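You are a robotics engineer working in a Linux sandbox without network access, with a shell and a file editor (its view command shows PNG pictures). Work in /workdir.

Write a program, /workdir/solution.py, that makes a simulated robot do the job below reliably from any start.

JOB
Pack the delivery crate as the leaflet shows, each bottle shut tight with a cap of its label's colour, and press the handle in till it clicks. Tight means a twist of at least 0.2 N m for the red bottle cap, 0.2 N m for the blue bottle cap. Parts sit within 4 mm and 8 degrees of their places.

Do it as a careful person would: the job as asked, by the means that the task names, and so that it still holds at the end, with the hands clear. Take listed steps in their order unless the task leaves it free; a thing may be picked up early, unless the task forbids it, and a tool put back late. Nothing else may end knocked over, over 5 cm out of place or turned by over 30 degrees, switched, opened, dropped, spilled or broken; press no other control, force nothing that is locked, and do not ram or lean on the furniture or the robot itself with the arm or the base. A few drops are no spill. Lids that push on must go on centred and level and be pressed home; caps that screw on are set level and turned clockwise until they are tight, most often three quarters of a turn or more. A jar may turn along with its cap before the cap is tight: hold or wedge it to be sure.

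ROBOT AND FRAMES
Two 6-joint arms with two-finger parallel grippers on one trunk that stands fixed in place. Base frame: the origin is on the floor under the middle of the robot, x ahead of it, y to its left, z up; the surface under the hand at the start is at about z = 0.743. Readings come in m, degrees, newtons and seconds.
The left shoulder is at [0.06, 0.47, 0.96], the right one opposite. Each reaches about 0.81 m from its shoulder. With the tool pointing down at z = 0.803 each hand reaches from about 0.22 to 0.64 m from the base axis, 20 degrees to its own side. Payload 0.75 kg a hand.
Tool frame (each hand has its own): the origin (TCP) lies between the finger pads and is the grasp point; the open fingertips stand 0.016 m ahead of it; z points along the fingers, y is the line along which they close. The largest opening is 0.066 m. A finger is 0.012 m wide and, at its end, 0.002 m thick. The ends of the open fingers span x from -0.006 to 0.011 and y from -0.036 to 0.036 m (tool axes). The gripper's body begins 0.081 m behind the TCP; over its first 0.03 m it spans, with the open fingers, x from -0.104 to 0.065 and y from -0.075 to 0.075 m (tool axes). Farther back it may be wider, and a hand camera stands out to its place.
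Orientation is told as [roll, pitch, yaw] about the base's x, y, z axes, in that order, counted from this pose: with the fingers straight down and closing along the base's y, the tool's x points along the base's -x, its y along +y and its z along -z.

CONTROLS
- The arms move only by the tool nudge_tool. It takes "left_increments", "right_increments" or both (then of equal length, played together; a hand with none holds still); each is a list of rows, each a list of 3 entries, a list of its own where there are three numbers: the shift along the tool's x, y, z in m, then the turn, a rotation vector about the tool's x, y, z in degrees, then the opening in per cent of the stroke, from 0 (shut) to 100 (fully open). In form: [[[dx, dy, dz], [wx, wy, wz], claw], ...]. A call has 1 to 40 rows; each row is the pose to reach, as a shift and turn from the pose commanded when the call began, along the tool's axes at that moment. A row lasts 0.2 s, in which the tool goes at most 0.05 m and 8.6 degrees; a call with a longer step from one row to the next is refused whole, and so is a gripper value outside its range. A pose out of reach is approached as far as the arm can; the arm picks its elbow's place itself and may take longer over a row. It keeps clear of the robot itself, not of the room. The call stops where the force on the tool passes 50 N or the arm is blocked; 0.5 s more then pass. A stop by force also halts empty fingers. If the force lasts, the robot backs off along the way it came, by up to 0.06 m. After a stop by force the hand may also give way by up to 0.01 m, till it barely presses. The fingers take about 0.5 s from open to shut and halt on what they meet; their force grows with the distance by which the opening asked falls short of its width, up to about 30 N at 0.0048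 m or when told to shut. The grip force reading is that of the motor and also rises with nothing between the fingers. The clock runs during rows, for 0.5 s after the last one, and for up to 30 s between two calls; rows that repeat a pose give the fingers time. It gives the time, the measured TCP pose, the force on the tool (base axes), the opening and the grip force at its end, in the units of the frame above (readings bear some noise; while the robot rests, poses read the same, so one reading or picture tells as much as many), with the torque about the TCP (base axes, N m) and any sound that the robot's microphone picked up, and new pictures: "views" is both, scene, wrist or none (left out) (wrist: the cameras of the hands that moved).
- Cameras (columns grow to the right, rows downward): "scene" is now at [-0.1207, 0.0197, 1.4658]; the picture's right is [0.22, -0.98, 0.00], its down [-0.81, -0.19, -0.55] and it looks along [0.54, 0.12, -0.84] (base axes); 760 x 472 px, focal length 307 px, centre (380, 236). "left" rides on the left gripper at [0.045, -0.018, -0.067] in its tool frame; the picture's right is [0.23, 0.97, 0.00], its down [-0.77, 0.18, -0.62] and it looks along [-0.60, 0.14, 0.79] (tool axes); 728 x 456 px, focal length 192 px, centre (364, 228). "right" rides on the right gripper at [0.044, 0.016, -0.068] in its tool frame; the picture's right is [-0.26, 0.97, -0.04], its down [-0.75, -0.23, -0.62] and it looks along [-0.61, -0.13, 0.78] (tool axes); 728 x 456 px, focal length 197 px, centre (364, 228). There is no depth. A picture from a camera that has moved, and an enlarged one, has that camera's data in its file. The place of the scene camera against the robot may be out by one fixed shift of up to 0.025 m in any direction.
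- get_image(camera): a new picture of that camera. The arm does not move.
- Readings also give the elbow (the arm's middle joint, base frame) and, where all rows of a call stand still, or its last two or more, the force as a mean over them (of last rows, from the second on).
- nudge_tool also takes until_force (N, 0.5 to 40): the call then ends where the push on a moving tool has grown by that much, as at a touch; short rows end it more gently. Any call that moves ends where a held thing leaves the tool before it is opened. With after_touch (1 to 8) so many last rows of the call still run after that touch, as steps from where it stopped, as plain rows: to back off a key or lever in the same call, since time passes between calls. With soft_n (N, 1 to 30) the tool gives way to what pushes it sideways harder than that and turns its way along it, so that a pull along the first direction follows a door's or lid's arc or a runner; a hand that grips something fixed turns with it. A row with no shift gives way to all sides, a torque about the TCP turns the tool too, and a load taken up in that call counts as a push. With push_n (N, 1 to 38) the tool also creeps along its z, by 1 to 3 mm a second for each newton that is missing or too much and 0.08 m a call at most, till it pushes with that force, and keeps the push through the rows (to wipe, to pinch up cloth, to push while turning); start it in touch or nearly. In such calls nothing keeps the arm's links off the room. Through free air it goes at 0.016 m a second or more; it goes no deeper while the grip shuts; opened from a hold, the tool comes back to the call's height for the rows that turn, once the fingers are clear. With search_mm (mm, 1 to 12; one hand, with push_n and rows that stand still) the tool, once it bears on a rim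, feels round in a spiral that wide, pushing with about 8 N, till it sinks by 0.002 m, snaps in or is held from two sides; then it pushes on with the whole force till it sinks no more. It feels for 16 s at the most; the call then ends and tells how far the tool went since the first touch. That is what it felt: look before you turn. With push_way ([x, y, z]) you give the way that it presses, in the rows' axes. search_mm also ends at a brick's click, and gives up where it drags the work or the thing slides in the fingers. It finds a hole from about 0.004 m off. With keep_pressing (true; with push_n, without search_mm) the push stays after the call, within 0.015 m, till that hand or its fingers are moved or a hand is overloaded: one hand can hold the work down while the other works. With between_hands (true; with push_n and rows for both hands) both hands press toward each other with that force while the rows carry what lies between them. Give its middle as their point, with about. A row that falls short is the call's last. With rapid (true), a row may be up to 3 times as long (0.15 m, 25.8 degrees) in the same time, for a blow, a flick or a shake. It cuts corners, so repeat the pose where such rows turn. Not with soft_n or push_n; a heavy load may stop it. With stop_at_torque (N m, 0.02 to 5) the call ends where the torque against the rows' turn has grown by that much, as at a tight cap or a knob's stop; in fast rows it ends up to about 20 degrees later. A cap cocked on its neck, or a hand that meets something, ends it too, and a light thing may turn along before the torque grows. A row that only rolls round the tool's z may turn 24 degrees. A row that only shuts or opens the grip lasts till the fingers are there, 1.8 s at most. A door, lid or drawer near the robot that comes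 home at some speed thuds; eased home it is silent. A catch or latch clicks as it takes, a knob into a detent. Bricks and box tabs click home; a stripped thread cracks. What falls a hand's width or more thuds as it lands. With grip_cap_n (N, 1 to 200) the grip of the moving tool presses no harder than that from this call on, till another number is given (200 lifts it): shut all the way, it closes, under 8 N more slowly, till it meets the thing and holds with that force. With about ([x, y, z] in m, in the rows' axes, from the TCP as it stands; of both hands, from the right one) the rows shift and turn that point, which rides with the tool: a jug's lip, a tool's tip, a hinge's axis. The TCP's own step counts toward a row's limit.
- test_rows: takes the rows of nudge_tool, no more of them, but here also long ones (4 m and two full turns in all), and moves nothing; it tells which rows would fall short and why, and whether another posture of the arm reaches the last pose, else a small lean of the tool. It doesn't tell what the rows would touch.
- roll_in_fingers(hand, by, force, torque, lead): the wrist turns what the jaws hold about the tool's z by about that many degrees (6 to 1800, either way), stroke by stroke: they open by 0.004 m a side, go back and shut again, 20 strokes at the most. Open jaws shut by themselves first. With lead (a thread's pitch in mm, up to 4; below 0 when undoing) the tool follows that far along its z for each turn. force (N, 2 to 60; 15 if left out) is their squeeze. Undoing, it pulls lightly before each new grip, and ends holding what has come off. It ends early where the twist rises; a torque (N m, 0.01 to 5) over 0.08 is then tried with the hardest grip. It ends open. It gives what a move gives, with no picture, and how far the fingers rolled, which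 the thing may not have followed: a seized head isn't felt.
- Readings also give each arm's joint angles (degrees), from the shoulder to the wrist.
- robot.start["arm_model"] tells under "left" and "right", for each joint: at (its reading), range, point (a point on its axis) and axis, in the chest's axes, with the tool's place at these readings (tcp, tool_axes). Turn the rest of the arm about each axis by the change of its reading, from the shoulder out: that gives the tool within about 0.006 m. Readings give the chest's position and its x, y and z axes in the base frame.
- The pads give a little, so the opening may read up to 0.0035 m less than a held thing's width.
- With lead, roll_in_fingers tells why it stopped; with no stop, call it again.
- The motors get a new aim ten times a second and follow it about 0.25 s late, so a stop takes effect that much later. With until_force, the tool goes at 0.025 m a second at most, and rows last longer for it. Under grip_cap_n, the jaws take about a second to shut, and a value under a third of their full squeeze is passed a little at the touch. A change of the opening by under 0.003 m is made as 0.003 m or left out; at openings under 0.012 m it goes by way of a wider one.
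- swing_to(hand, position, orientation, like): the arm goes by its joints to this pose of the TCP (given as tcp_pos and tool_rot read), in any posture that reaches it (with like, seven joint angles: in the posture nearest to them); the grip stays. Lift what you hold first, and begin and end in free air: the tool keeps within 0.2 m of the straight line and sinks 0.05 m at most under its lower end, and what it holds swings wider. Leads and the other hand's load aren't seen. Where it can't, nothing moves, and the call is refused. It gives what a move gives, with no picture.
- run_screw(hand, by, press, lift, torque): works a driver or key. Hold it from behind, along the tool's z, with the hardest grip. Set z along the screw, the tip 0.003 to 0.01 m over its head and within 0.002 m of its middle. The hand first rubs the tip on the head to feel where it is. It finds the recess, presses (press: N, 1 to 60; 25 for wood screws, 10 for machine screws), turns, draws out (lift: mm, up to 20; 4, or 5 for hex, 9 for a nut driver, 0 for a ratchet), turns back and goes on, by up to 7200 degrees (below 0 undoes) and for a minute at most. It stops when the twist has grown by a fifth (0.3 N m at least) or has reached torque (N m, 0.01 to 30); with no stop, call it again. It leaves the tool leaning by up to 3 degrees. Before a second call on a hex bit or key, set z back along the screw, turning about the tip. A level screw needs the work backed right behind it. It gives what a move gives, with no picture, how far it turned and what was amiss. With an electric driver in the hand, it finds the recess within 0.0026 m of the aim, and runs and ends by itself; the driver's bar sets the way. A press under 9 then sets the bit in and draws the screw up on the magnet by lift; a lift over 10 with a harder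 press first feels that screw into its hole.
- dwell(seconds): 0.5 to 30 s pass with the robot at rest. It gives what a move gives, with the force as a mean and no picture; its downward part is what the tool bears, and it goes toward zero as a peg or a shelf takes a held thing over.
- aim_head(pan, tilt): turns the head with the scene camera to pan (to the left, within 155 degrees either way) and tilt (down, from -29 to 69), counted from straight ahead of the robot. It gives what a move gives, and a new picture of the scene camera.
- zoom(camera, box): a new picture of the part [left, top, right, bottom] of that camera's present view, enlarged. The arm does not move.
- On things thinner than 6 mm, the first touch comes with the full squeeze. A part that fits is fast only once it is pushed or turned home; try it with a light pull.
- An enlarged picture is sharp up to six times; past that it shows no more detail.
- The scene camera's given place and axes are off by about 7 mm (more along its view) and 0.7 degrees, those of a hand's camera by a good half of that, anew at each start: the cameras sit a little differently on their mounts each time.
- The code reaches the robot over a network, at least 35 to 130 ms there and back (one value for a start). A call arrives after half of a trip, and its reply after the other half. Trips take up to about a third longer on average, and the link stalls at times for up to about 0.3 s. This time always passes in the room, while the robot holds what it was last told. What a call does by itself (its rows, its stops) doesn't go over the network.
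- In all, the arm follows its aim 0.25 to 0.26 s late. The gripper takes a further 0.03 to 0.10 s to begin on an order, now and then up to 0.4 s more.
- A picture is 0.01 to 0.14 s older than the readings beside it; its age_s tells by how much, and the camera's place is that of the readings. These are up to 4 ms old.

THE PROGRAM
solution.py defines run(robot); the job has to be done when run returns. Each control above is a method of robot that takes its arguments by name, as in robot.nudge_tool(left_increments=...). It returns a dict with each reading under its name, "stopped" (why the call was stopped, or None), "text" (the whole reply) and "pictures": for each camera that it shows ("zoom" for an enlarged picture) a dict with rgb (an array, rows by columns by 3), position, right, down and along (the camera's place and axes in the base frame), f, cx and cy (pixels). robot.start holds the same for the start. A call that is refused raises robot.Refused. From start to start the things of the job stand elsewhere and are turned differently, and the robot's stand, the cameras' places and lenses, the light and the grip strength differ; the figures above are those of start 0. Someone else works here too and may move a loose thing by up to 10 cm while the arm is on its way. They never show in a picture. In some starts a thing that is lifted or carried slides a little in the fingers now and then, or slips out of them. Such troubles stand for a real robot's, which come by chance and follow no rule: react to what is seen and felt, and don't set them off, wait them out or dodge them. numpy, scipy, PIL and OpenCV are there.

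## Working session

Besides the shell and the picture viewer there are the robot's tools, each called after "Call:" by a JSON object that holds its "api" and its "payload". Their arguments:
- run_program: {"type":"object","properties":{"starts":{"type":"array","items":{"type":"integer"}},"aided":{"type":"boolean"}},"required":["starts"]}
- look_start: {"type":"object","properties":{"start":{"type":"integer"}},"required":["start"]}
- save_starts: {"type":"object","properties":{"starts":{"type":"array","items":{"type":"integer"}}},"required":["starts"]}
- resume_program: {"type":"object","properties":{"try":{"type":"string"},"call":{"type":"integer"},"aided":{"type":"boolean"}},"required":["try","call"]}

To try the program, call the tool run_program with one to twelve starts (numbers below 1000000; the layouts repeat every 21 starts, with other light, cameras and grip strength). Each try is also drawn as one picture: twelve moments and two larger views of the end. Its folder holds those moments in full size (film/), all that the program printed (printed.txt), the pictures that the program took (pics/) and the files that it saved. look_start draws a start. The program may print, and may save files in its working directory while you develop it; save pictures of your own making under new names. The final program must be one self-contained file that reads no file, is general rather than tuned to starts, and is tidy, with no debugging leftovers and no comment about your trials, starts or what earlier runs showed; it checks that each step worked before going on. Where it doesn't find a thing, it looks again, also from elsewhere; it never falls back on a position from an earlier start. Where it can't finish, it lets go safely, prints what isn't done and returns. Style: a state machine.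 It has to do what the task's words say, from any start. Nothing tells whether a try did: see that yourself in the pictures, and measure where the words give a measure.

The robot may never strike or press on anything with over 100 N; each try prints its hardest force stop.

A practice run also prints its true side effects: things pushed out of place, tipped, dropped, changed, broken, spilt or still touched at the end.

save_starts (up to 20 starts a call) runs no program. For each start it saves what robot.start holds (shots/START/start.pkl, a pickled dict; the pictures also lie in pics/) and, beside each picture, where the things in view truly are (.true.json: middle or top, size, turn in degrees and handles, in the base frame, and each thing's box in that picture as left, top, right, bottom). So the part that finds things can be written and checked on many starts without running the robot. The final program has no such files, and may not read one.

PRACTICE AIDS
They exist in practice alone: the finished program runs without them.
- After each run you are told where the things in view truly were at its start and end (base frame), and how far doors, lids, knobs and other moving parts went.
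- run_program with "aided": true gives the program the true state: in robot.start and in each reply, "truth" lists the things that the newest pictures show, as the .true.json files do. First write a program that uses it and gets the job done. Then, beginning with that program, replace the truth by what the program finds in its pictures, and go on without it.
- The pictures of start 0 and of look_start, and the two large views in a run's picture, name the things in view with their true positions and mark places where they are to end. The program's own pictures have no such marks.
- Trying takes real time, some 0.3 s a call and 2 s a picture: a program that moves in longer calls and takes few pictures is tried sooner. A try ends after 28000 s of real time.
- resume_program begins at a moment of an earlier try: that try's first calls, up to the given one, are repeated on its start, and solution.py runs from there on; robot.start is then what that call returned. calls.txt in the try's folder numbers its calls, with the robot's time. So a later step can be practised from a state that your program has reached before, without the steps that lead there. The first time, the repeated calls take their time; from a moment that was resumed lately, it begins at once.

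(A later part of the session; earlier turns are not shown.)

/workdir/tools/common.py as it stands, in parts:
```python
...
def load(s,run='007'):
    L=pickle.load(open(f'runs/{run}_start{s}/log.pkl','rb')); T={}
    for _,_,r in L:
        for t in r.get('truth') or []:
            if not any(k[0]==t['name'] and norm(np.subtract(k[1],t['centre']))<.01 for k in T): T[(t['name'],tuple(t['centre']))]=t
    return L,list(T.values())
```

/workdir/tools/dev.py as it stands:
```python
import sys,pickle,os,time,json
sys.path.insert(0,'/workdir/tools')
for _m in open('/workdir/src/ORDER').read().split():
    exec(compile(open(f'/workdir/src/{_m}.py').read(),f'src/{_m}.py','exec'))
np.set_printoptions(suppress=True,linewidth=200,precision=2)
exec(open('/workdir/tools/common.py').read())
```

```bash
cd /workdir && cat exp/base.py exp/e3.py exp/e5.py; cat tools/reach.py tools/mont.py tools/t13.py; cat tmp/layouts.txt | head -60
```

```text
import pickle, time
LOG=[]
class Rec:
    def __init__(s,robot): s.r=robot; s.start=robot.start; s.Refused=robot.Refused; s.last=robot.start; s.cmd={}; s.claw={'left':100,'right':100}; LOG.append(('start',{},robot.start)); s.t0=time.time()
    def __getattr__(s,n):
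        def f(**k):
            r=getattr(s.r,n)(**k)
            if 'left_tcp_pos' in r: s.last=r
            r['cmd']={h:T.copy() for h,T in s.cmd.items()}; r['real']=time.time()-s.t0
            LOG.append((n,k,r)); return r
        return f
    def T(s,h): return tool_pose(s.last[h+'_tcp_pos'],s.last[h+'_tool_rot'])
    def swing(s,h,T):
        s.cmd[h]=T
        return s.swing_to(hand=h,position=[float(v) for v in T[:3,3]],orientation=[float(v) for v in tool_angles(T)])
    def go(s,h,T,claw=None,v=0.03,w=6,hold=0,**k):
        C=s.cmd[h]; d=step_to(np.eye(4),inverse(C)@T)
        if claw is not None: s.claw[h]=claw
        n=int(max(1,math.ceil(norm(d[:3])/v),math.ceil(norm(d[3:])/DEG/w)))
        rows=[[(d[:3]*min(i,n)/n).tolist(),(d[3:]/DEG*min(i,n)/n).tolist(),s.claw[h]] for i in range(1,n+1+hold)]
        s.cmd[h]=T
        return s.nudge_tool(**{h+'_increments':rows},**k)
    def show(s,h,tag=''):
        e=step_to(s.cmd[h],s.T(h)); r=s.last
        print(len(LOG)-1,tag,r['time'],'pos',r[h+'_tcp_pos'],'err',np.round(e[:3]/MM,1),np.round(e[3:]/DEG,1),'F',r[h+'_ft_force'],'M',r[h+'_moment'],'w',r[h+'_grip_width'],r[h+'_grasp_force'],r['stopped'])
    def extra(s):
        print('   ',[l for l in s.last['text'].split('\n') if not l.startswith(('left_','right_','chest','head','time'))], [k for k in s.last if k not in s.start])
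def run(robot):
    R=Rec(robot)
    try: main(R)
    finally:
        print('real',time.time()-R.t0)
        pickle.dump(LOG,open('log.pkl','wb'))
SH={'left':np.array([.06,.47,.96]),'right':np.array([.06,-.47,.96])}
def proj(p,P):
    d=np.asarray(P)-p['position']; return np.array([p['cx']+p['f']*(d@p['right'])/(d@p['along']),p['cy']+p['f']*(d@p['down'])/(d@p['along'])])
def zoom_at(R,cam,p,P,k):
    u,v=proj(p,P); h,w=p['rgb'].shape[:2]; a,b=w/k/2,h/k/2
    u=min(max(u,a),w-a); v=min(max(v,b),h-b)
    return R.zoom(camera=cam,box=[int(u-a),int(v-b),int(u+a),int(v+b)])

def look_pose(h,R,eye,target,roll=0):
    p=R.start['pictures'][h]; T0=tool_pose(R.start[h+'_tcp_pos'],R.start[h+'_tool_rot'])
    M=inverse(T0)@pose(p['position'],np.c_[p['right'],p['down'],p['along']])
    return M
def main(R):
    rng=np.random.default_rng(int(R.start['pictures']['left']['f']*10))
    park={'left':pose([0.27,0.50,1.08],tool_axes(0)),'right':pose([0.27,-0.47,1.08],tool_axes(0))}
    for h in ('right','left'): R.swing(h,park[h])
    sc=R.aim_head(pan=5,tilt=50)['pictures']['scene']
    px=np.array([proj(sc,p) for p in itertools.product((.19,.75),(-.40,.55),(.73,.88))])
    lo,hi=px.min(0),px.max(0); k=min(760/((hi-lo)[0]/2+2),472/((hi-lo)[1]/2+2)); w,hh=int(760/k),int(472/k); c=((lo+hi)/2).astype(int)
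    for u in (c[0]+1-w,c[0]-1):
        for v in (c[1]+1-hh,c[1]-1): R.zoom(camera='scene',box=[int(u),int(v),int(u+w),int(v+hh)])
    for h in ('left','right'):
        n=0
        while n<12:
            P=np.array([rng.uniform(.25,.55),rng.uniform(0,.35) if h=='left' else rng.uniform(-.25,.1),rng.uniform(.96,1.02)])
            az=math.atan2(*(P-SH[h])[1::-1]); tilt=rng.choice([0,0,0,15,30])*DEG
            head=math.atan2(.07-P[1],.55-P[0])+rng.uniform(-50,50)*DEG
            T=pose(P,tool_axes(head,tilt)); q=joints_for(SH[h],T)
            if q is None or q[2]<30*DEG or abs(q[5])>120*DEG: continue
            try:
                R.swing(h,T)
                R.go(h,T,claw=[100,100,60,100,30,100][n%6],hold=2,views='wrist'); n+=1
            except R.Refused as e: print(e)
        R.swing(h,park[h])

def main(R):
    park={'left':pose([0.27,0.50,1.08],tool_axes(0)),'right':pose([0.27,-0.47,1.08],tool_axes(0))}
    R.swing('right',park['right'])
    h='left'
    T=pose([0.42,0.10,0.95],tool_axes(-45*DEG)); R.swing(h,T); q0=joints_for(SH[h],T)
    for i in range(5): R.go(h,T,hold=1)
    for i in range(14): R.go(h,shifted(T,-Z*i*.001),hold=1)
    for i in range(3): R.go(h,shifted(T,-Z*13*.001),hold=1)
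    for i in range(8): R.go(h,shifted(T,-Z*(13+i*.2)*.001),hold=1)
    for i in range(8): R.go(h,shifted(T,-Z*(15+i)*.001),hold=6)
    for i in range(8): R.go(h,shifted(T,-Z*(23+i)*.001),v=.0002,hold=0)
    for i in range(8): R.swing(h,shifted(T,-Z*(31+i)*.001))
import json,glob,pickle,numpy as np
def things(s):
    T={}
    for c in ['scene','left','right']:
        for t in json.load(open(f'shots/{s}/pics/000_{c}.true.json'))['things']:
            T[(t['name'],tuple(t['centre']))]=t
    return [T[k] for k in sorted(T)]
if __name__=='__main__':
  for s in (0,21,42,19,40):
    print(s)
    for t in things(s): print('  ',t['name'],t['centre'],t['size'],t['yaw'],t['tilt'],t['foot_top_z'])
  for s in range(21):
    o=[]
    for t in things(s):
        x,y,_=t['centre']
        if 'stand' in t['name']: continue
        o.append('%s %d/%d'%(''.join(w[0] for w in t['name'].split()),100*np.hypot(x-.06,y-.47),100*np.hypot(x-.06,y+.47)))
    print(s,' '.join(o))
import sys,cv2,numpy as np
# usage: mont.py out cols scale files...
out,cols,sc=sys.argv[1],int(sys.argv[2]),float(sys.argv[3])
ims=[]
for f in sys.argv[4:]:
    im=cv2.imread(f)
    im=cv2.resize(im,None,fx=sc,fy=sc,interpolation=cv2.INTER_AREA if sc<1 else cv2.INTER_CUBIC)
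    cv2.putText(im,f.split('/')[-1][:-4],(3,12),0,0.4,(0,255,255),1)
    ims.append(im)
h=max(i.shape[0] for i in ims);w=max(i.shape[1] for i in ims)
ims=[cv2.copyMakeBorder(i,0,h-i.shape[0],0,w-i.shape[1],0) for i in ims]
while len(ims)%cols: ims.append(np.zeros_like(ims[0]))
cv2.imwrite(out,np.vstack([np.hstack(ims[i:i+cols]) for i in range(0,len(ims),cols)]))
from dev import *
V=pickle.load(open('tmp/views.pkl','rb'))
L,T=load(0,'006'); ims=[]
lk=Linkage(SH['left']); lk.errors[:9]=np.r_[np.array([-0.7,0.1,-0.3,2.5,0.7,-1.6])*DEG,.0006,-.0024,-.0011]
cam=Frame(V[0]['scene']); h='left'
def wire(im,p,bodies):
    for b in bodies:
        for so in b.shape.solids:
            for a_,b_,n1,n2 in so.edges:
                px=p.project(b.point([a_,b_]))[0].round().astype(int); cv2.line(im,tuple(px[0]),tuple(px[1]),(0,255,0))
for i,(n,k,r) in enumerate(L):
    if 'left_tcp_pos' in r: last=r
    if n=='zoom' and k['camera']=='scene' and i in (4,8,9,12,17,34):
        q=joints_for(SH[h],tool_pose(last[h+'_tcp_pos'],last[h+'_tool_rot'])); hand=Frame(lk.tool(q))
        _,ax,pts=forward(SH[h],q+lk.errors[:6])
        F=[Body(FINGERS[k],pose([0,k*last[h+'_grip_width']/2,0]),hand) for k in(-1,1)]+[Body(PALM,np.eye(4),hand),Body(LENS_HOUSING,shifted(V[0]['mount'],[-.0026,0,0]),hand)]
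        for a,b in ((pts[1],pts[2]),(pts[2],pts[3])):
            z=unit(b-a); F.append(Body(LIMB,pose(a,np.c_[np.cross(ax[1],z),ax[1],z])))
        p=Picture(r['pictures']['zoom'],Frame(nudged(camera_pose(r['pictures']['zoom']),np.array([6.3,-8.9,6.5,.2,-.2,-.1])*loose(MM,DEG))),1,[]); im=np.clip((p.rgb/255)**.55*300,0,255).astype(np.uint8)[...,::-1].copy(); wire(im,p,F); ims.append(im)
sheet(ims,3,sys.argv[1],.8)
== start 0 16 [0.3287, 0.3013, 1.0925] [0.2871, 0.0039, 1.0464] [12.8, 56.7] [-0.1207  0.0197  1.4658] 307.0 192.5 197.2
    black coffee bottle [0.603, 0.273, 0.814] [0.055, 0.055, 0.141] -136.0 0 [0.743, 0.885] 
    black coffee bottle [0.655, 0.202, 0.814] [0.055, 0.055, 0.141] -157.0 0 [0.743, 0.885] 
    blue bottle cap [0.345, -0.036, 0.752] [0.036, 0.036, 0.017] -106.0 0 [0.743, 0.761] 
    blue bottle cap [0.37, -0.092, 0.752] [0.036, 0.036, 0.017] -2.0 0 [0.743, 0.761] 
    carrying handle [0.393, -0.231, 0.754] [0.197, 0.02, 0.179] -95.0 90 [0.743, 0.764] 
    delivery crate [0.481, 0.056, 0.777] [0.207, 0.143, 0.068] -91.0 0 [0.743, 0.811] 
    ice pack [0.482, 0.37, 0.792] [0.026, 0.055, 0.098] -169.0 0 [0.743, 0.842] 
    ice pack [0.618, 0.081, 0.792] [0.026, 0.055, 0.098] -132.0 0 [0.743, 0.842] 
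    long divider [0.394, 0.232, 0.775] [0.162, 0.006, 0.051] -102.0 0 [0.749, 0.801] 
    milk coffee bottle [0.534, -0.224, 0.814] [0.055, 0.055, 0.141] 103.0 0 [0.743, 0.885] 
    milk coffee bottle [0.663, -0.086, 0.814] [0.055, 0.055, 0.141] 57.0 0 [0.743, 0.885] 
    red bottle cap [0.357, 0.447, 0.752] [0.036, 0.036, 0.017] -148.0 0 [0.743, 0.761] 
    red bottle cap [0.541, 0.193, 0.752] [0.036, 0.036, 0.017] -50.0 0 [0.743, 0.761] 
    short divider [0.314, 0.249, 0.775] [0.127, 0.006, 0.051] -102.0 180 [0.749, 0.801] 
    short divider [0.354, 0.241, 0.775] [0.127, 0.006, 0.051] 78.0 180 [0.749, 0.801] 
    slotted stand [0.354, 0.241, 0.754] [0.082, 0.106, 0.02] -102.0 0 [0.743, 0.764] 
== start 1 16 [0.4105, 0.3243, 1.0335] [0.3491, -0.0348, 0.9968] [-3.8, 47.1] [-0.1051 -0.0068  1.4818] 301.3 218.2 216.7
    black coffee bottle [0.671, 0.17, 0.818] [0.058, 0.058, 0.149] 15.0 0 [0.743, 0.893] 
    black coffee bottle [0.681, -0.125, 0.818] [0.058, 0.058, 0.149] -81.0 0 [0.743, 0.893] 
    blue bottle cap [0.289, -0.184, 0.753] [0.038, 0.038, 0.018] -21.0 0 [0.743, 0.762] 
    blue bottle cap [0.538, 0.219, 0.753] [0.038, 0.038, 0.018] 165.0 0 [0.743, 0.762] 
    carrying handle [0.425, -0.2, 0.754] [0.208, 0.022, 0.189] -89.0 90 [0.743, 0.765] 
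    delivery crate [0.482, 0.066, 0.779] [0.219, 0.151, 0.071] -78.0 0 [0.743, 0.815] 
    ice pack [0.555, -0.292, 0.795] [0.028, 0.058, 0.104] 161.0 0 [0.743, 0.847] 
    ice pack [0.597, -0.172, 0.795] [0.028, 0.058, 0.104] 27.0 0 [0.743, 0.847] 
    long divider [0.448, 0.368, 0.777] [0.171, 0.006, 0.054] 105.0 0 [0.75, 0.804] 
    milk coffee bottle [0.612, 0.342, 0.818] [0.058, 0.058, 0.149] 130.0 0 [0.743, 0.893] 
    milk coffee bottle [0.653, 0.02, 0.818] [0.058, 0.058, 0.149] 153.0 0 [0.743, 0.893] 
    red bottle cap [0.336, 0.035, 0.753] [0.038, 0.038, 0.018] 28.0 0 [0.743, 0.762] 
    red bottle cap [0.388, 0.237, 0.753] [0.038, 0.038, 0.018] 63.0 0 [0.743, 0.762] 
    short divider [0.364, 0.346, 0.777] [0.134, 0.006, 0.054] 105.0 180 [0.75, 0.804] 
    short divider [0.406, 0.357, 0.777] [0.134, 0.006, 0.054] 105.0 180 [0.75, 0.804] 
    slotted stand [0.406, 0.357, 0.754] [0.086, 0.112, 0.022] -75.0 0 [0.743, 0.765] 
== start 2 16 [0.3909, 0.3497, 1.0101] [0.349, -0.0275, 0.9644] [18.8, 50.9] [-0.1152  0.0313  1.4751] 336.2 205.9 192.0
    black coffee bottle [0.595, -0.194, 0.805] [0.051, 0.051, 0.131] 6.0 0 [0.74, 0.871] 
    black coffee bottle [0.633, -0.105, 0.805] [0.051, 0.051, 0.131] 142.0 0 [0.74, 0.871] 
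    blue bottle cap [0.308, -0.097, 0.748] [0.034, 0.034, 0.016] 83.0 0 [0.74, 0.756] 
    blue bottle cap [0.585, 0.319, 0.748] [0.034, 0.034, 0.016] 152.0 0 [0.74, 0.756] 
    carrying handle [0.43, -0.118, 0.749] [0.183, 0.019, 0.166] -80.0 90 [0.74, 0.759] 
    delivery crate [0.491, 0.123, 0.771] [0.192, 0.133, 0.063] -78.0 0 [0.74, 0.802] 
    ice pack [0.544, 0.387, 0.785] [0.024, 0.051, 0.091] -99.0 0 [0.74, 0.831] 
    ice pack [0.642, 0.066, 0.785] [0.024, 0.051, 0.091] -136.0 0 [0.74, 0.831] 
    long divider [0.355, 0.268, 0.769] [0.15, 0.006, 0.048] 87.0 0 [0.745, 0.793] 
    milk coffee bottle [0.441, 0.278, 0.805] [0.051, 0.051, 0.131] 54.0 0 [0.74, 0.871] 
    milk coffee bottle [0.604, 0.181, 0.805] [0.051, 0.051, 0.131] -160.0 0 [0.74, 0.871] 
    red bottle cap [0.302, 0.143, 0.748] [0.034, 0.034, 0.016] 77.0 0 [0.74, 0.756] 
    red bottle cap [0.615, 0.26, 0.748] [0.034, 0.034, 0.016] 143.0 0 [0.74, 0.756] 
    short divider [0.279, 0.273, 0.769] [0.118, 0.006, 0.048] 87.0 180 [0.745, 0.793] 
    short divider [0.317, 0.271, 0.769] [0.118, 0.006, 0.048] 87.0 180 [0.745, 0.793] 
    slotted stand [0.317, 0.271, 0.749] [0.076, 0.099, 0.019] -93.0 0 [0.74, 0.759] 
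== start 3 16 [0.3798, 0.417, 1.0113] [0.2853, 0.0169, 0.9658] [14.7, 56.5] [-0.121   0.0226  1.4662] 348.6 200.6 207.4
    black coffee bottle [0.463, -0.052, 0.808] [0.054, 0.054, 0.137] -69.0 0 [0.74, 0.876] 
    black coffee bottle [0.615, -0.177, 0.808] [0.054, 0.054, 0.137] 80.0 0 [0.74, 0.876] 
    blue bottle cap [0.266, 0.194, 0.748] [0.035, 0.035, 0.017] -89.0 0 [0.74, 0.756] 
    blue bottle cap [0.406, 0.389, 0.748] [0.035, 0.035, 0.017] -165.0 0 [0.74, 0.756] 
    carrying handle [0.312, -0.161, 0.75] [0.191, 0.02, 0.174] -92.0 90 [0.74, 0.759] 
    delivery crate [0.46, 0.152, 0.772] [0.201, 0.139, 0.065] -43.0 0 [0.74, 0.805] 
    ice pack [0.47, 0.313, 0.787] [0.025, 0.053, 0.095] -149.0 0 [0.74, 0.835] 
    ice pack [0.527, 0.448, 0.787] [0.025, 0.053, 0.095] 4.0 0 [0.74, 0.835] 
```

View /workdir/start0/pics/000_scene.png

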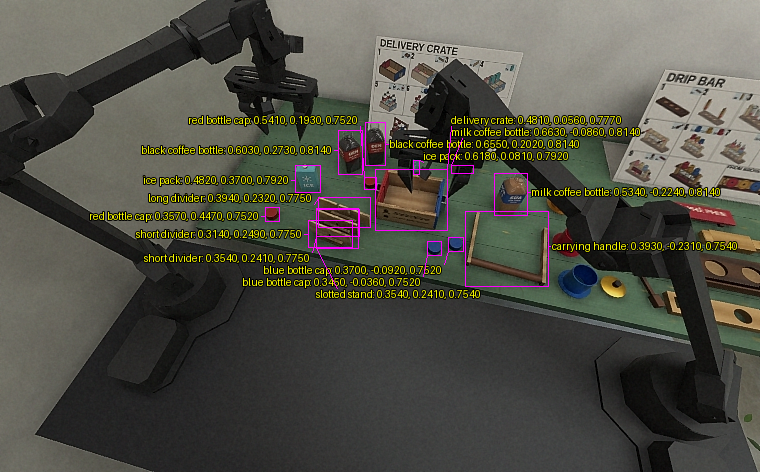

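View /workdir/tmp/layouts.png

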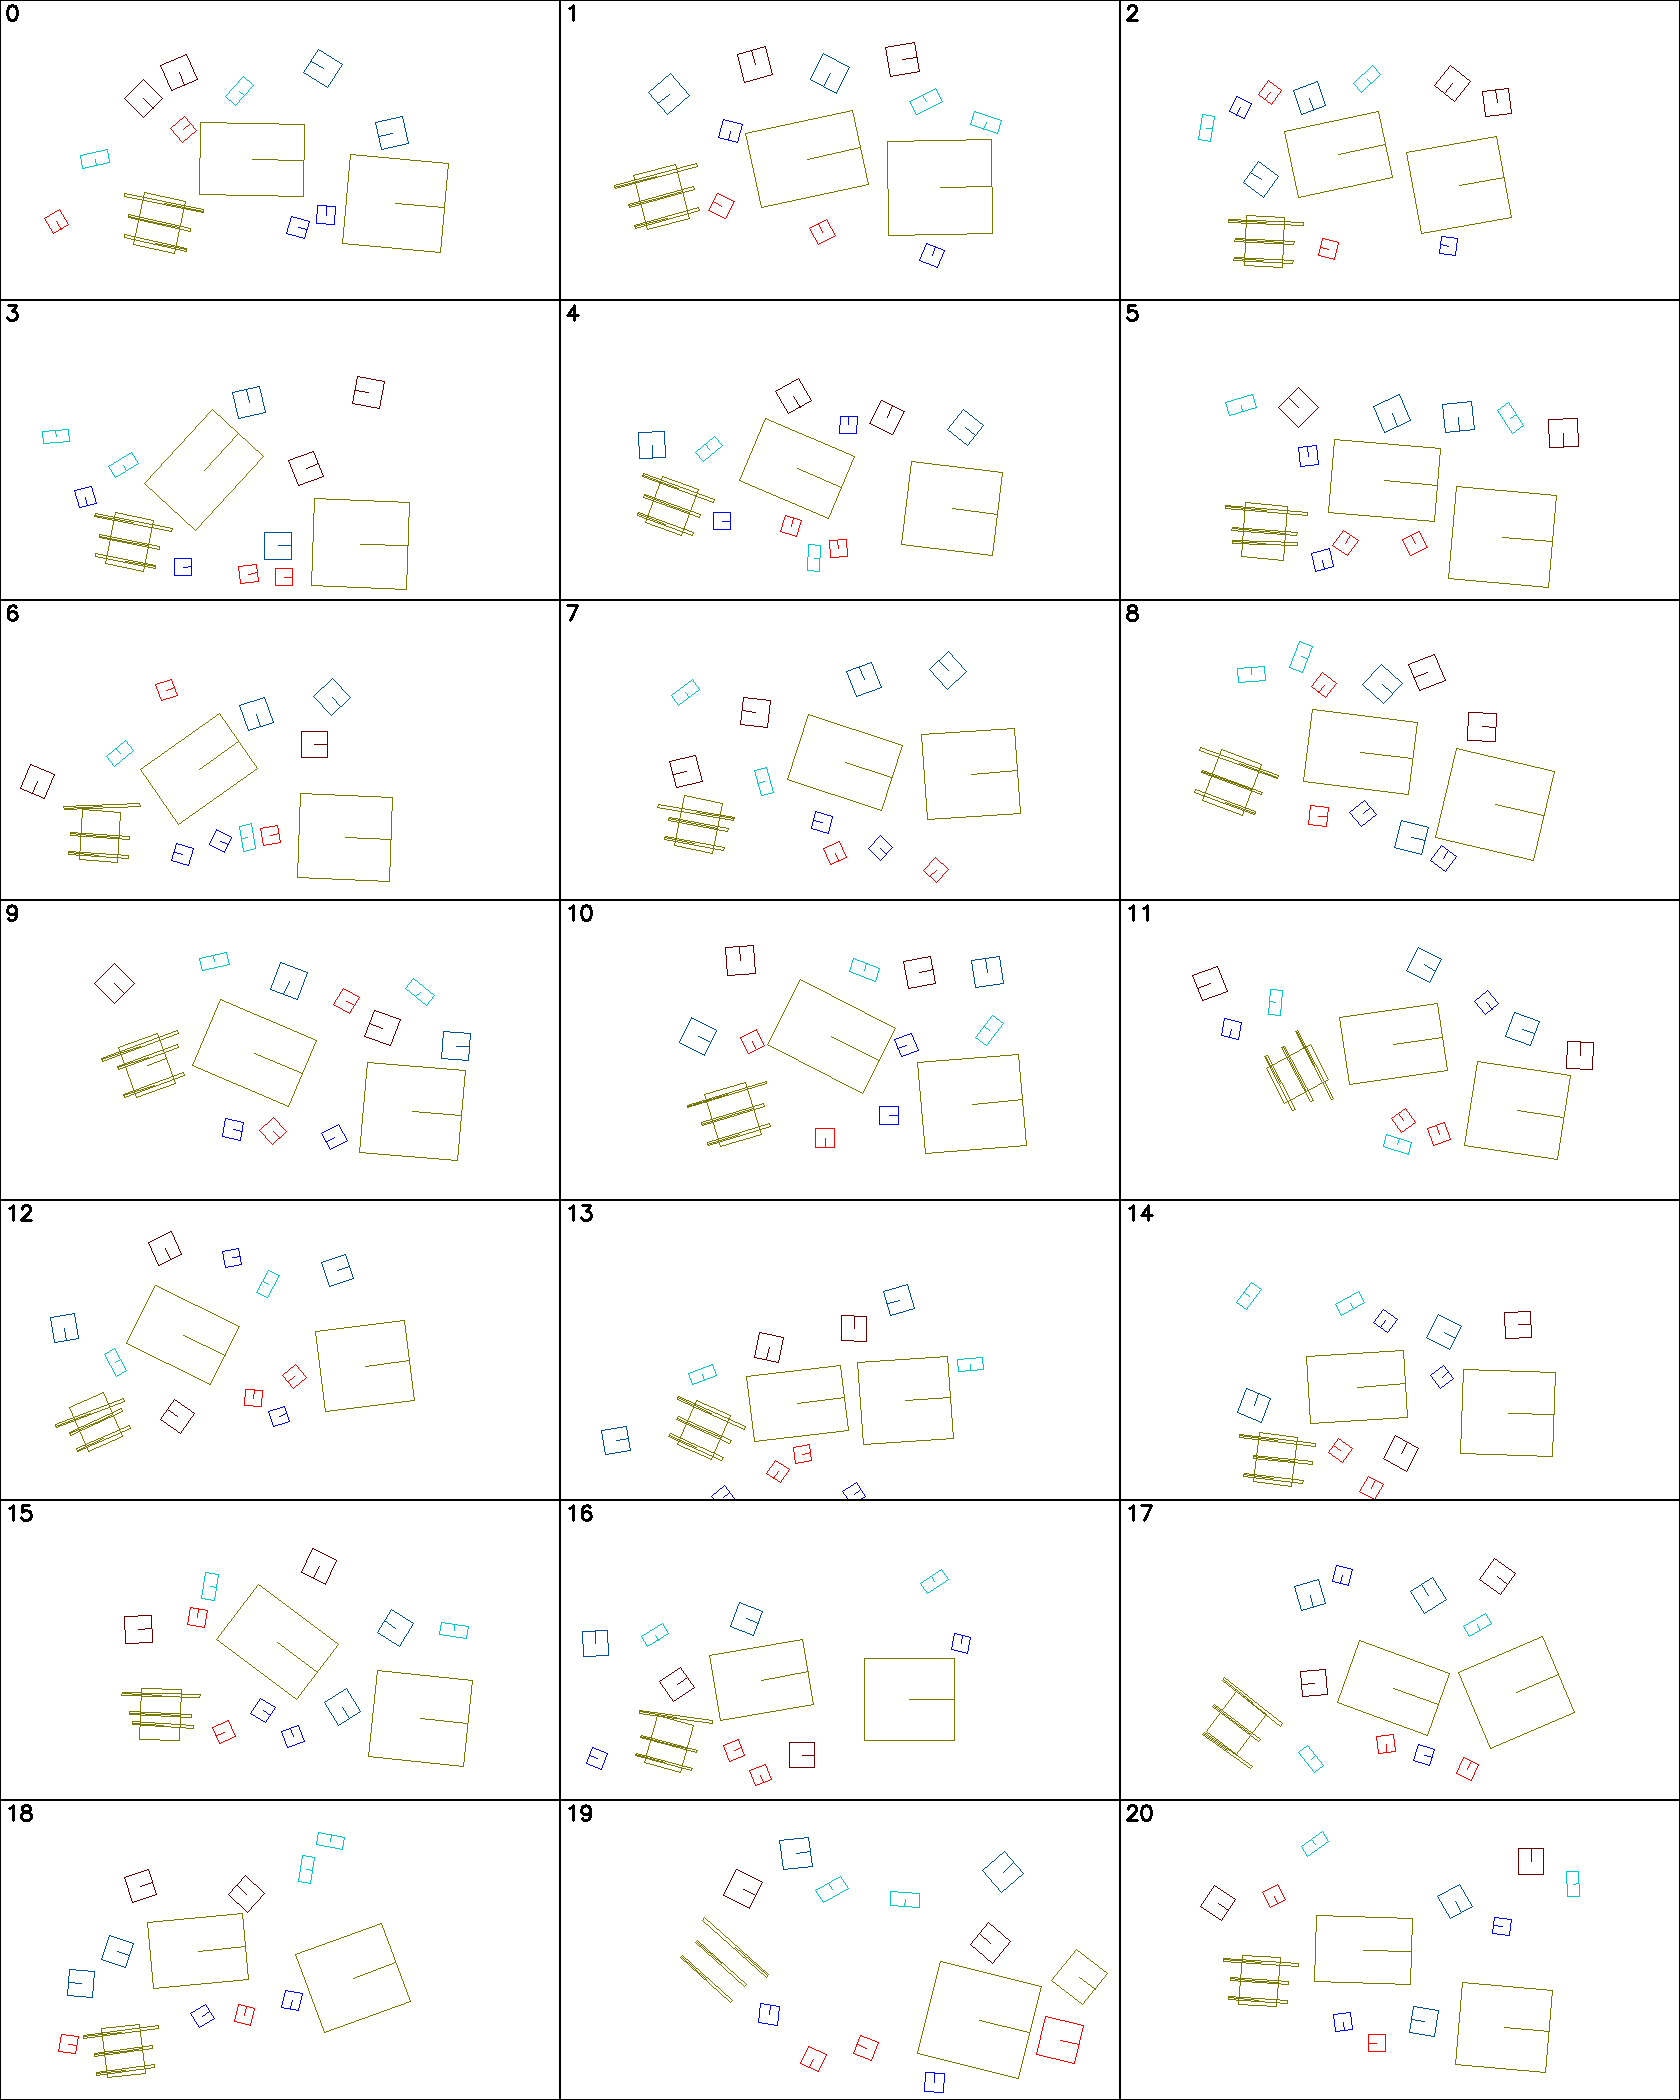

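```bash
cd /workdir && python3 - <<'E'
import pickle,numpy as np
s=pickle.load(open('shots/0/start.pkl','rb'))
print({k:v for k,v in s.items() if k not in('pictures','text','arm_model')})
print(s['arm_model']['left'])
print({k:v for k,v in s['pictures']['left'].items() if k!='rgb'})
L=pickle.load(open('runs/006_start0/log.pkl','rb'))
last=0
for i,(n,k,r) in enumerate(L):
    print(i,n,{a:(len(b) if 'incr' in a else b) for a,b in k.items() if a not in('position','orientation')},r.get('time'),r.get('stopped'),[x for x in r if x not in s and x not in('cmd','real','truth')])
E
```

```text
{'stopped': None, 'time': 0.0, 'left_tcp_pos': [0.3287, 0.3013, 1.0925], 'left_tool_rot': [0.6, 1.0, -0.1], 'left_ft_force': [0.5, 0.2, -0.5], 'left_moment': [0.04, 0.08, 0.01], 'left_grip_width': 0.0661, 'left_grasp_force': 0.0, 'left_joint angles': [32.1, -7.0, 0.0, 91.8, 0.0, 96.4, 31.9], 'left_elbow': [0.0791, 0.458, 1.265], 'right_tcp_pos': [0.2871, 0.0039, 1.0464], 'right_tool_rot': [-1.3, 0.7, 0.5], 'right_ft_force': [0.0, -0.2, -0.6], 'right_moment': [-0.03, 0.01, 0.0], 'right_grip_width': 0.0661, 'right_grasp_force': 0.0, 'right_joint angles': [64.4, 44.6, 0.0, 23.0, 0.1, 113.9, 63.9], 'right_elbow': [0.1701, -0.2419, 1.1319], 'chest position': [-0.0001, -0.0001, 0.96], 'chest axes': [[1.0, 0.0, 0.0], [0.0, 1.0, 0.0], [0.0, 0.0, 1.0]], 'head pan, tilt': [12.8, 56.7]}
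{'at': [32.13, -6.96, 0.0, 91.77, 0.01, 96.39, 31.93], 'range': [[-175.0, 175.0], [-104.0, 70.0], [0.0, 0.0], [2.0, 178.0], [-175.0, 175.0], [-105.0, 126.0], [-175.0, 175.0]], 'point': [[0.06, 0.47, -0.048], [0.06, 0.47, 0.0], [0.06, 0.47, 0.0], [0.0793, 0.4579, 0.305], [0.2479, 0.352, 0.3231], [0.3323, 0.299, 0.3322], [0.3304, 0.3002, 0.2275]], 'axis': [[0.0, 0.0, -1.0], [0.5318, 0.8469, 0.0], [0.0, 0.0, 0.0], [0.5318, 0.8469, 0.0], [-0.8434, 0.5296, -0.0906], [0.5318, 0.8469, -0.0001], [0.0177, -0.011, 0.9998]], 'slides': [False, False, False, False, False, False, False], 'tcp': [0.3288, 0.3012, 0.1325], 'tool_axes': [[-0.9999, 0.0025, 0.0169], [0.0027, 0.9999, 0.0109], [-0.0169, 0.011, -0.9998]]}
{'position': array([0.2839, 0.2827, 1.1613]), 'right': array([-0.2271,  0.9738,  0.0092]), 'down': array([0.7768, 0.1754, 0.6048]), 'along': array([ 0.5874,  0.1446, -0.7963]), 'f': 192.5, 'cx': 364.0, 'cy': 228.0, 'age_s': 0.031}
0 start {} 0.0 None []
1 swing_to {'hand': 'right'} 2.5 None []
2 swing_to {'hand': 'left'} 4.1 None []
3 nudge_tool {'left_increments': 3} 5.3 None ['left_mean force', 'right_mean force', "left joints allow a turn about the tool's z of"]
4 zoom {'camera': 'scene', 'box': [148, 0, 478, 205]} None None ['2.30 times; it has an f, cx and cy of its own']
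5 zoom {'camera': 'scene', 'box': [250, 56, 389, 142]} None None ['5.47 times; it has an f, cx and cy of its own']
6 swing_to {'hand': 'left'} 7.5 None []
7 nudge_tool {'left_increments': 3} 8.7 None ['left_mean force', 'right_mean force', "left joints allow a turn about the tool's z of"]
8 zoom {'camera': 'scene', 'box': [148, 0, 478, 205]} None None ['2.30 times; it has an f, cx and cy of its own']
9 zoom {'camera': 'scene', 'box': [251, 56, 389, 142]} None None ['5.49 times; it has an f, cx and cy of its own']
10 swing_to {'hand': 'left'} 11.0 None []
11 nudge_tool {'left_increments': 3} 12.2 None ['left_mean force', 'right_mean force', "left joints allow a turn about the tool's z of"]
12 zoom {'camera': 'scene', 'box': [148, 0, 479, 205]} None None ['2.30 times; it has an f, cx and cy of its own']
13 zoom {'camera': 'scene', 'box': [251, 56, 389, 141]} None None ['5.51 times; it has an f, cx and cy of its own']
14 swing_to {'hand': 'left'} 13.3 None []
15 nudge_tool {'left_increments': 3} 14.9 None ['left_mean force', 'right_mean force', "left joints allow a turn about the tool's z of"]
16 zoom {'camera': 'scene', 'box': [148, 0, 479, 205]} None None ['2.30 times; it has an f, cx and cy of its own']
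17 zoom {'camera': 'scene', 'box': [251, 56, 389, 141]} None None ['5.51 times; it has an f, cx and cy of its own']
18 swing_to {'hand': 'left'} 17.3 None []
19 nudge_tool {'left_increments': 3, 'views': 'wrist'} 18.9 None ['left_mean force', 'right_mean force', "left joints allow a turn about the tool's z of"]
20 swing_to {'hand': 'left'} 20.6 None []
21 nudge_tool {'left_increments': 3, 'views': 'wrist'} 21.8 None ['left_mean force', 'right_mean force', "left joints allow a turn about the tool's z of"]
22 swing_to {'hand': 'left'} 23.3 None []
23 nudge_tool {'left_increments': 3, 'views': 'wrist'} 24.5 None ['left_mean force', 'right_mean force', "left joints allow a turn about the tool's z of"]
24 zoom {'camera': 'left', 'box': [402, 7, 584, 121]} None None ['4.00 times; it has an f, cx and cy of its own']
25 zoom {'camera': 'left', 'box': [290, 147, 472, 261]} None None ['4.00 times; it has an f, cx and cy of its own']
26 zoom {'camera': 'left', 'box': [187, 150, 332, 242]} None None ['4.96 times; it has an f, cx and cy of its own']
27 swing_to {'hand': 'left'} 26.4 None []
28 nudge_tool {'left_increments': 3, 'views': 'wrist'} 27.6 None ['left_mean force', 'right_mean force', "left joints allow a turn about the tool's z of"]
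29 zoom {'camera': 'left', 'box': [243, 155, 485, 307]} None None ['3.00 times; it has an f, cx and cy of its own']
30 swing_to {'hand': 'left'} 29.2 None []
31 nudge_tool {'left_increments': 3, 'views': 'wrist'} 30.4 None ['left_mean force', 'right_mean force', "left joints allow a turn about the tool's z of"]
32 swing_to {'hand': 'left'} 31.9 None []
33 nudge_tool {'left_increments': 3, 'views': 'wrist'} 33.2 None ['left_mean force', 'right_mean force', "left joints allow a turn about the tool's z of"]
34 zoom {'camera': 'left', 'box': [193, 187, 435, 339]} None None ['3.00 times; it has an f, cx and cy of its own']
35 swing_to {'hand': 'left'} 34.7 None []
36 nudge_tool {'left_increments': 3, 'views': 'wrist'} 35.9 None ['left_mean force', 'right_mean force', "left joints allow a turn about the tool's z of"]
37 swing_to {'hand': 'left'} 37.4 None []
38 nudge_tool {'left_increments': 3, 'views': 'wrist'} 38.5 None ['left_mean force', 'right_mean force', "left joints allow a turn about the tool's z of"]
39 zoom {'camera': 'left', 'box': [179, 98, 543, 326]} None None ['2.00 times; it has an f, cx and cy of its own']
40 zoom {'camera': 'left', 'box': [221, 208, 464, 360]} None None ['3.00 times; it has an f, cx and cy of its own']
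41 swing_to {'hand': 'left'} 41.1 None []
42 nudge_tool {'left_increments': 3, 'views': 'wrist'} 42.3 None ['left_mean force', 'right_mean force', "left joints allow a turn about the tool's z of"]
43 swing_to {'hand': 'left'} 43.4 None []
44 nudge_tool {'left_increments': 3, 'views': 'wrist'} 44.6 None ['left_mean force', 'right_mean force', "left joints allow a turn about the tool's z of"]
45 zoom {'camera': 'left', 'box': [169, 137, 533, 365]} None None ['2.00 times; it has an f, cx and cy of its own']
46 swing_to {'hand': 'left'} 46.8 None []
47 nudge_tool {'left_increments': 3, 'views': 'wrist'} 48.0 None ['left_mean force', 'right_mean force', "left joints allow a turn about the tool's z of"]
48 zoom {'camera': 'left', 'box': [199, 175, 442, 327]} None None ['3.00 times; it has an f, cx and cy of its own']
49 swing_to {'hand': 'left'} 49.3 None []
50 nudge_tool {'left_increments': 3, 'views': 'wrist'} 50.5 None ['left_mean force', 'right_mean force', "left joints allow a turn about the tool's z of"]
51 zoom {'camera': 'left', 'box': [234, 148, 476, 300]} None None ['3.00 times; it has an f, cx and cy of its own']
52 swing_to {'hand': 'left'} 52.3 None []
53 nudge_tool {'left_increments': 3, 'views': 'wrist'} 53.5 None ['left_mean force', 'right_mean force', "left joints allow a turn about the tool's z of"]
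54 swing_to {'hand': 'right'} 55.0 None []
55 nudge_tool {'right_increments': 3, 'views': 'wrist'} 56.2 None ['left_mean force', 'right_mean force', "right joints allow a turn about the tool's z of"]
56 zoom {'camera': 'right', 'box': [389, 156, 535, 247]} None None ['4.99 times; it has an f, cx and cy of its own']
57 zoom {'camera': 'right', 'box': [363, 0, 605, 152]} None None ['3.00 times; it has an f, cx and cy of its own']
58 swing_to {'hand': 'right'} 59.1 None []
59 nudge_tool {'right_increments': 3, 'views': 'wrist'} 60.3 None ['left_mean force', 'right_mean force', "right joints allow a turn about the tool's z of"]
60 zoom {'camera': 'right', 'box': [277, 176, 520, 328]} None None ['3.00 times; it has an f, cx and cy of its own']
61 swing_to {'hand': 'right'} 63.0 None []
62 nudge_tool {'right_increments': 3, 'views': 'wrist'} 64.3 None ['left_mean force', 'right_mean force', "right joints allow a turn about the tool's z of"]
63 swing_to {'hand': 'right'} 65.4 None []
64 nudge_tool {'right_increments': 3, 'views': 'wrist'} 66.6 None ['left_mean force', 'right_mean force', "right joints allow a turn about the tool's z of"]
65 zoom {'camera': 'right', 'box': [263, 164, 445, 278]} None None ['4.00 times; it has an f, cx and cy of its own']
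66 swing_to {'hand': 'right'} 68.0 None []
67 nudge_tool {'right_increments': 3, 'views': 'wrist'} 69.4 None ['left_mean force', 'right_mean force', "right joints allow a turn about the tool's z of"]
68 zoom {'camera': 'right', 'box': [261, 191, 443, 305]} None None ['4.00 times; it has an f, cx and cy of its own']
```

```bash
cd /workdir && cat tools/t3.py | head -50; ls runs/006_start0 runs/006_start0/p | head -80
```

```text
from dev import *
from multiprocessing import Pool
CAM=pickle.load(open('tmp/cams.pkl','rb'))
def one(s):
    OUT=[]
    L,T=load(s); st=L[0][2]; B=true_bodies(T,SCALES[s]); tab=min(b.pose[2,3] for b in B)
    for h in ('left','right'):
        d=st['pictures'][h]; hand=Frame(tool_pose(st[h+'_tcp_pos'],st[h+'_tool_rot']))
        M=inverse(hand.T)@camera_pose(d); c=Camera(h,d,M,hand)
        for i,(n,k,r) in enumerate(L):
            if h not in r.get('pictures',{}): continue
            R=camera_pose(r['pictures'][h])@inverse(M); hand.T=R
            F=[Body(FINGERS[k],pose([0,k*r[h+'_grip_width']/2,0]),hand) for k in(-1,1)]
            if i==0: c.balance(Picture(c,r['pictures'][h]),tab,F)
            pic=Picture(c,r['pictures'][h])
            if i==0: fit([pic],F,[Unknown(c,loose(4*MM,.3*DEG))],F,(20,20,12,8,4,2,1))
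            seek(hand,loose(8*MM,3*DEG),[pic],B,B+F)
            fit([pic],B,[Unknown(hand,loose(15*MM,3*DEG))],B+F,(6,4,2,1,1))
            O=[Outline(b,pic,B+F) for b in B]; ag=sum(o.agreement()*o.length for o in O)/sum(o.length for o in O)
            q=np.array(r[h+'_joint angles'])[[0,1,3,4,5,6]]*([-1,1,1,-1,1,-1] if h=='left' else 1)*DEG
            e=step_to(R,hand.T); dq=np.linalg.solve(jacobian(SH[h],q),e)
            OUT.append(dict(s=s,h=h,i=i,q=q,R=R,T=hand.T,ag=ag,mount=c.T,M=M,scene=CAM[s],gains=c.gains,dq=dq,fag=np.mean([Outline(f,pic,F).agreement() for f in F])))
    return OUT
if __name__=='__main__':
    OUT=sum(Pool(2).map(one,range(21)),[])
    pickle.dump(OUT,open('tmp/views.pkl','wb')); print(np.sort([o['ag'] for o in OUT])[[0,1,2,3,5,10,20,50,150,250,400]]); print(np.sort([o['fag'] for o in OUT])[[0,1,2,3,5,10,20,50,150,250,400]])
    print([(o['s'],o['h'][0],o['i']) for o in OUT if o['ag']<.4])
runs/006_start0:
calls.txt
film
film.png
log.pkl
p
pics
printed.txt
solution.py

runs/006_start0/p:
0l.png
0r.png
0s.png
12z.png
13z.png
16z.png
17z.png
19l.png
21l.png
23l.png
24z.png
25z.png
26z.png
28l.png
29z.png
31l.png
33l.png
34z.png
36l.png
38l.png
39z.png
40z.png
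42l.png
44l.png
45z.png
47l.png
48z.png
4z.png
50l.png
51z.png
53l.png
55r.png
56z.png
57z.png
59r.png
5z.png
60z.png
62r.png
64r.png
65z.png
67r.png
68z.png
8z.png
9z.png
```

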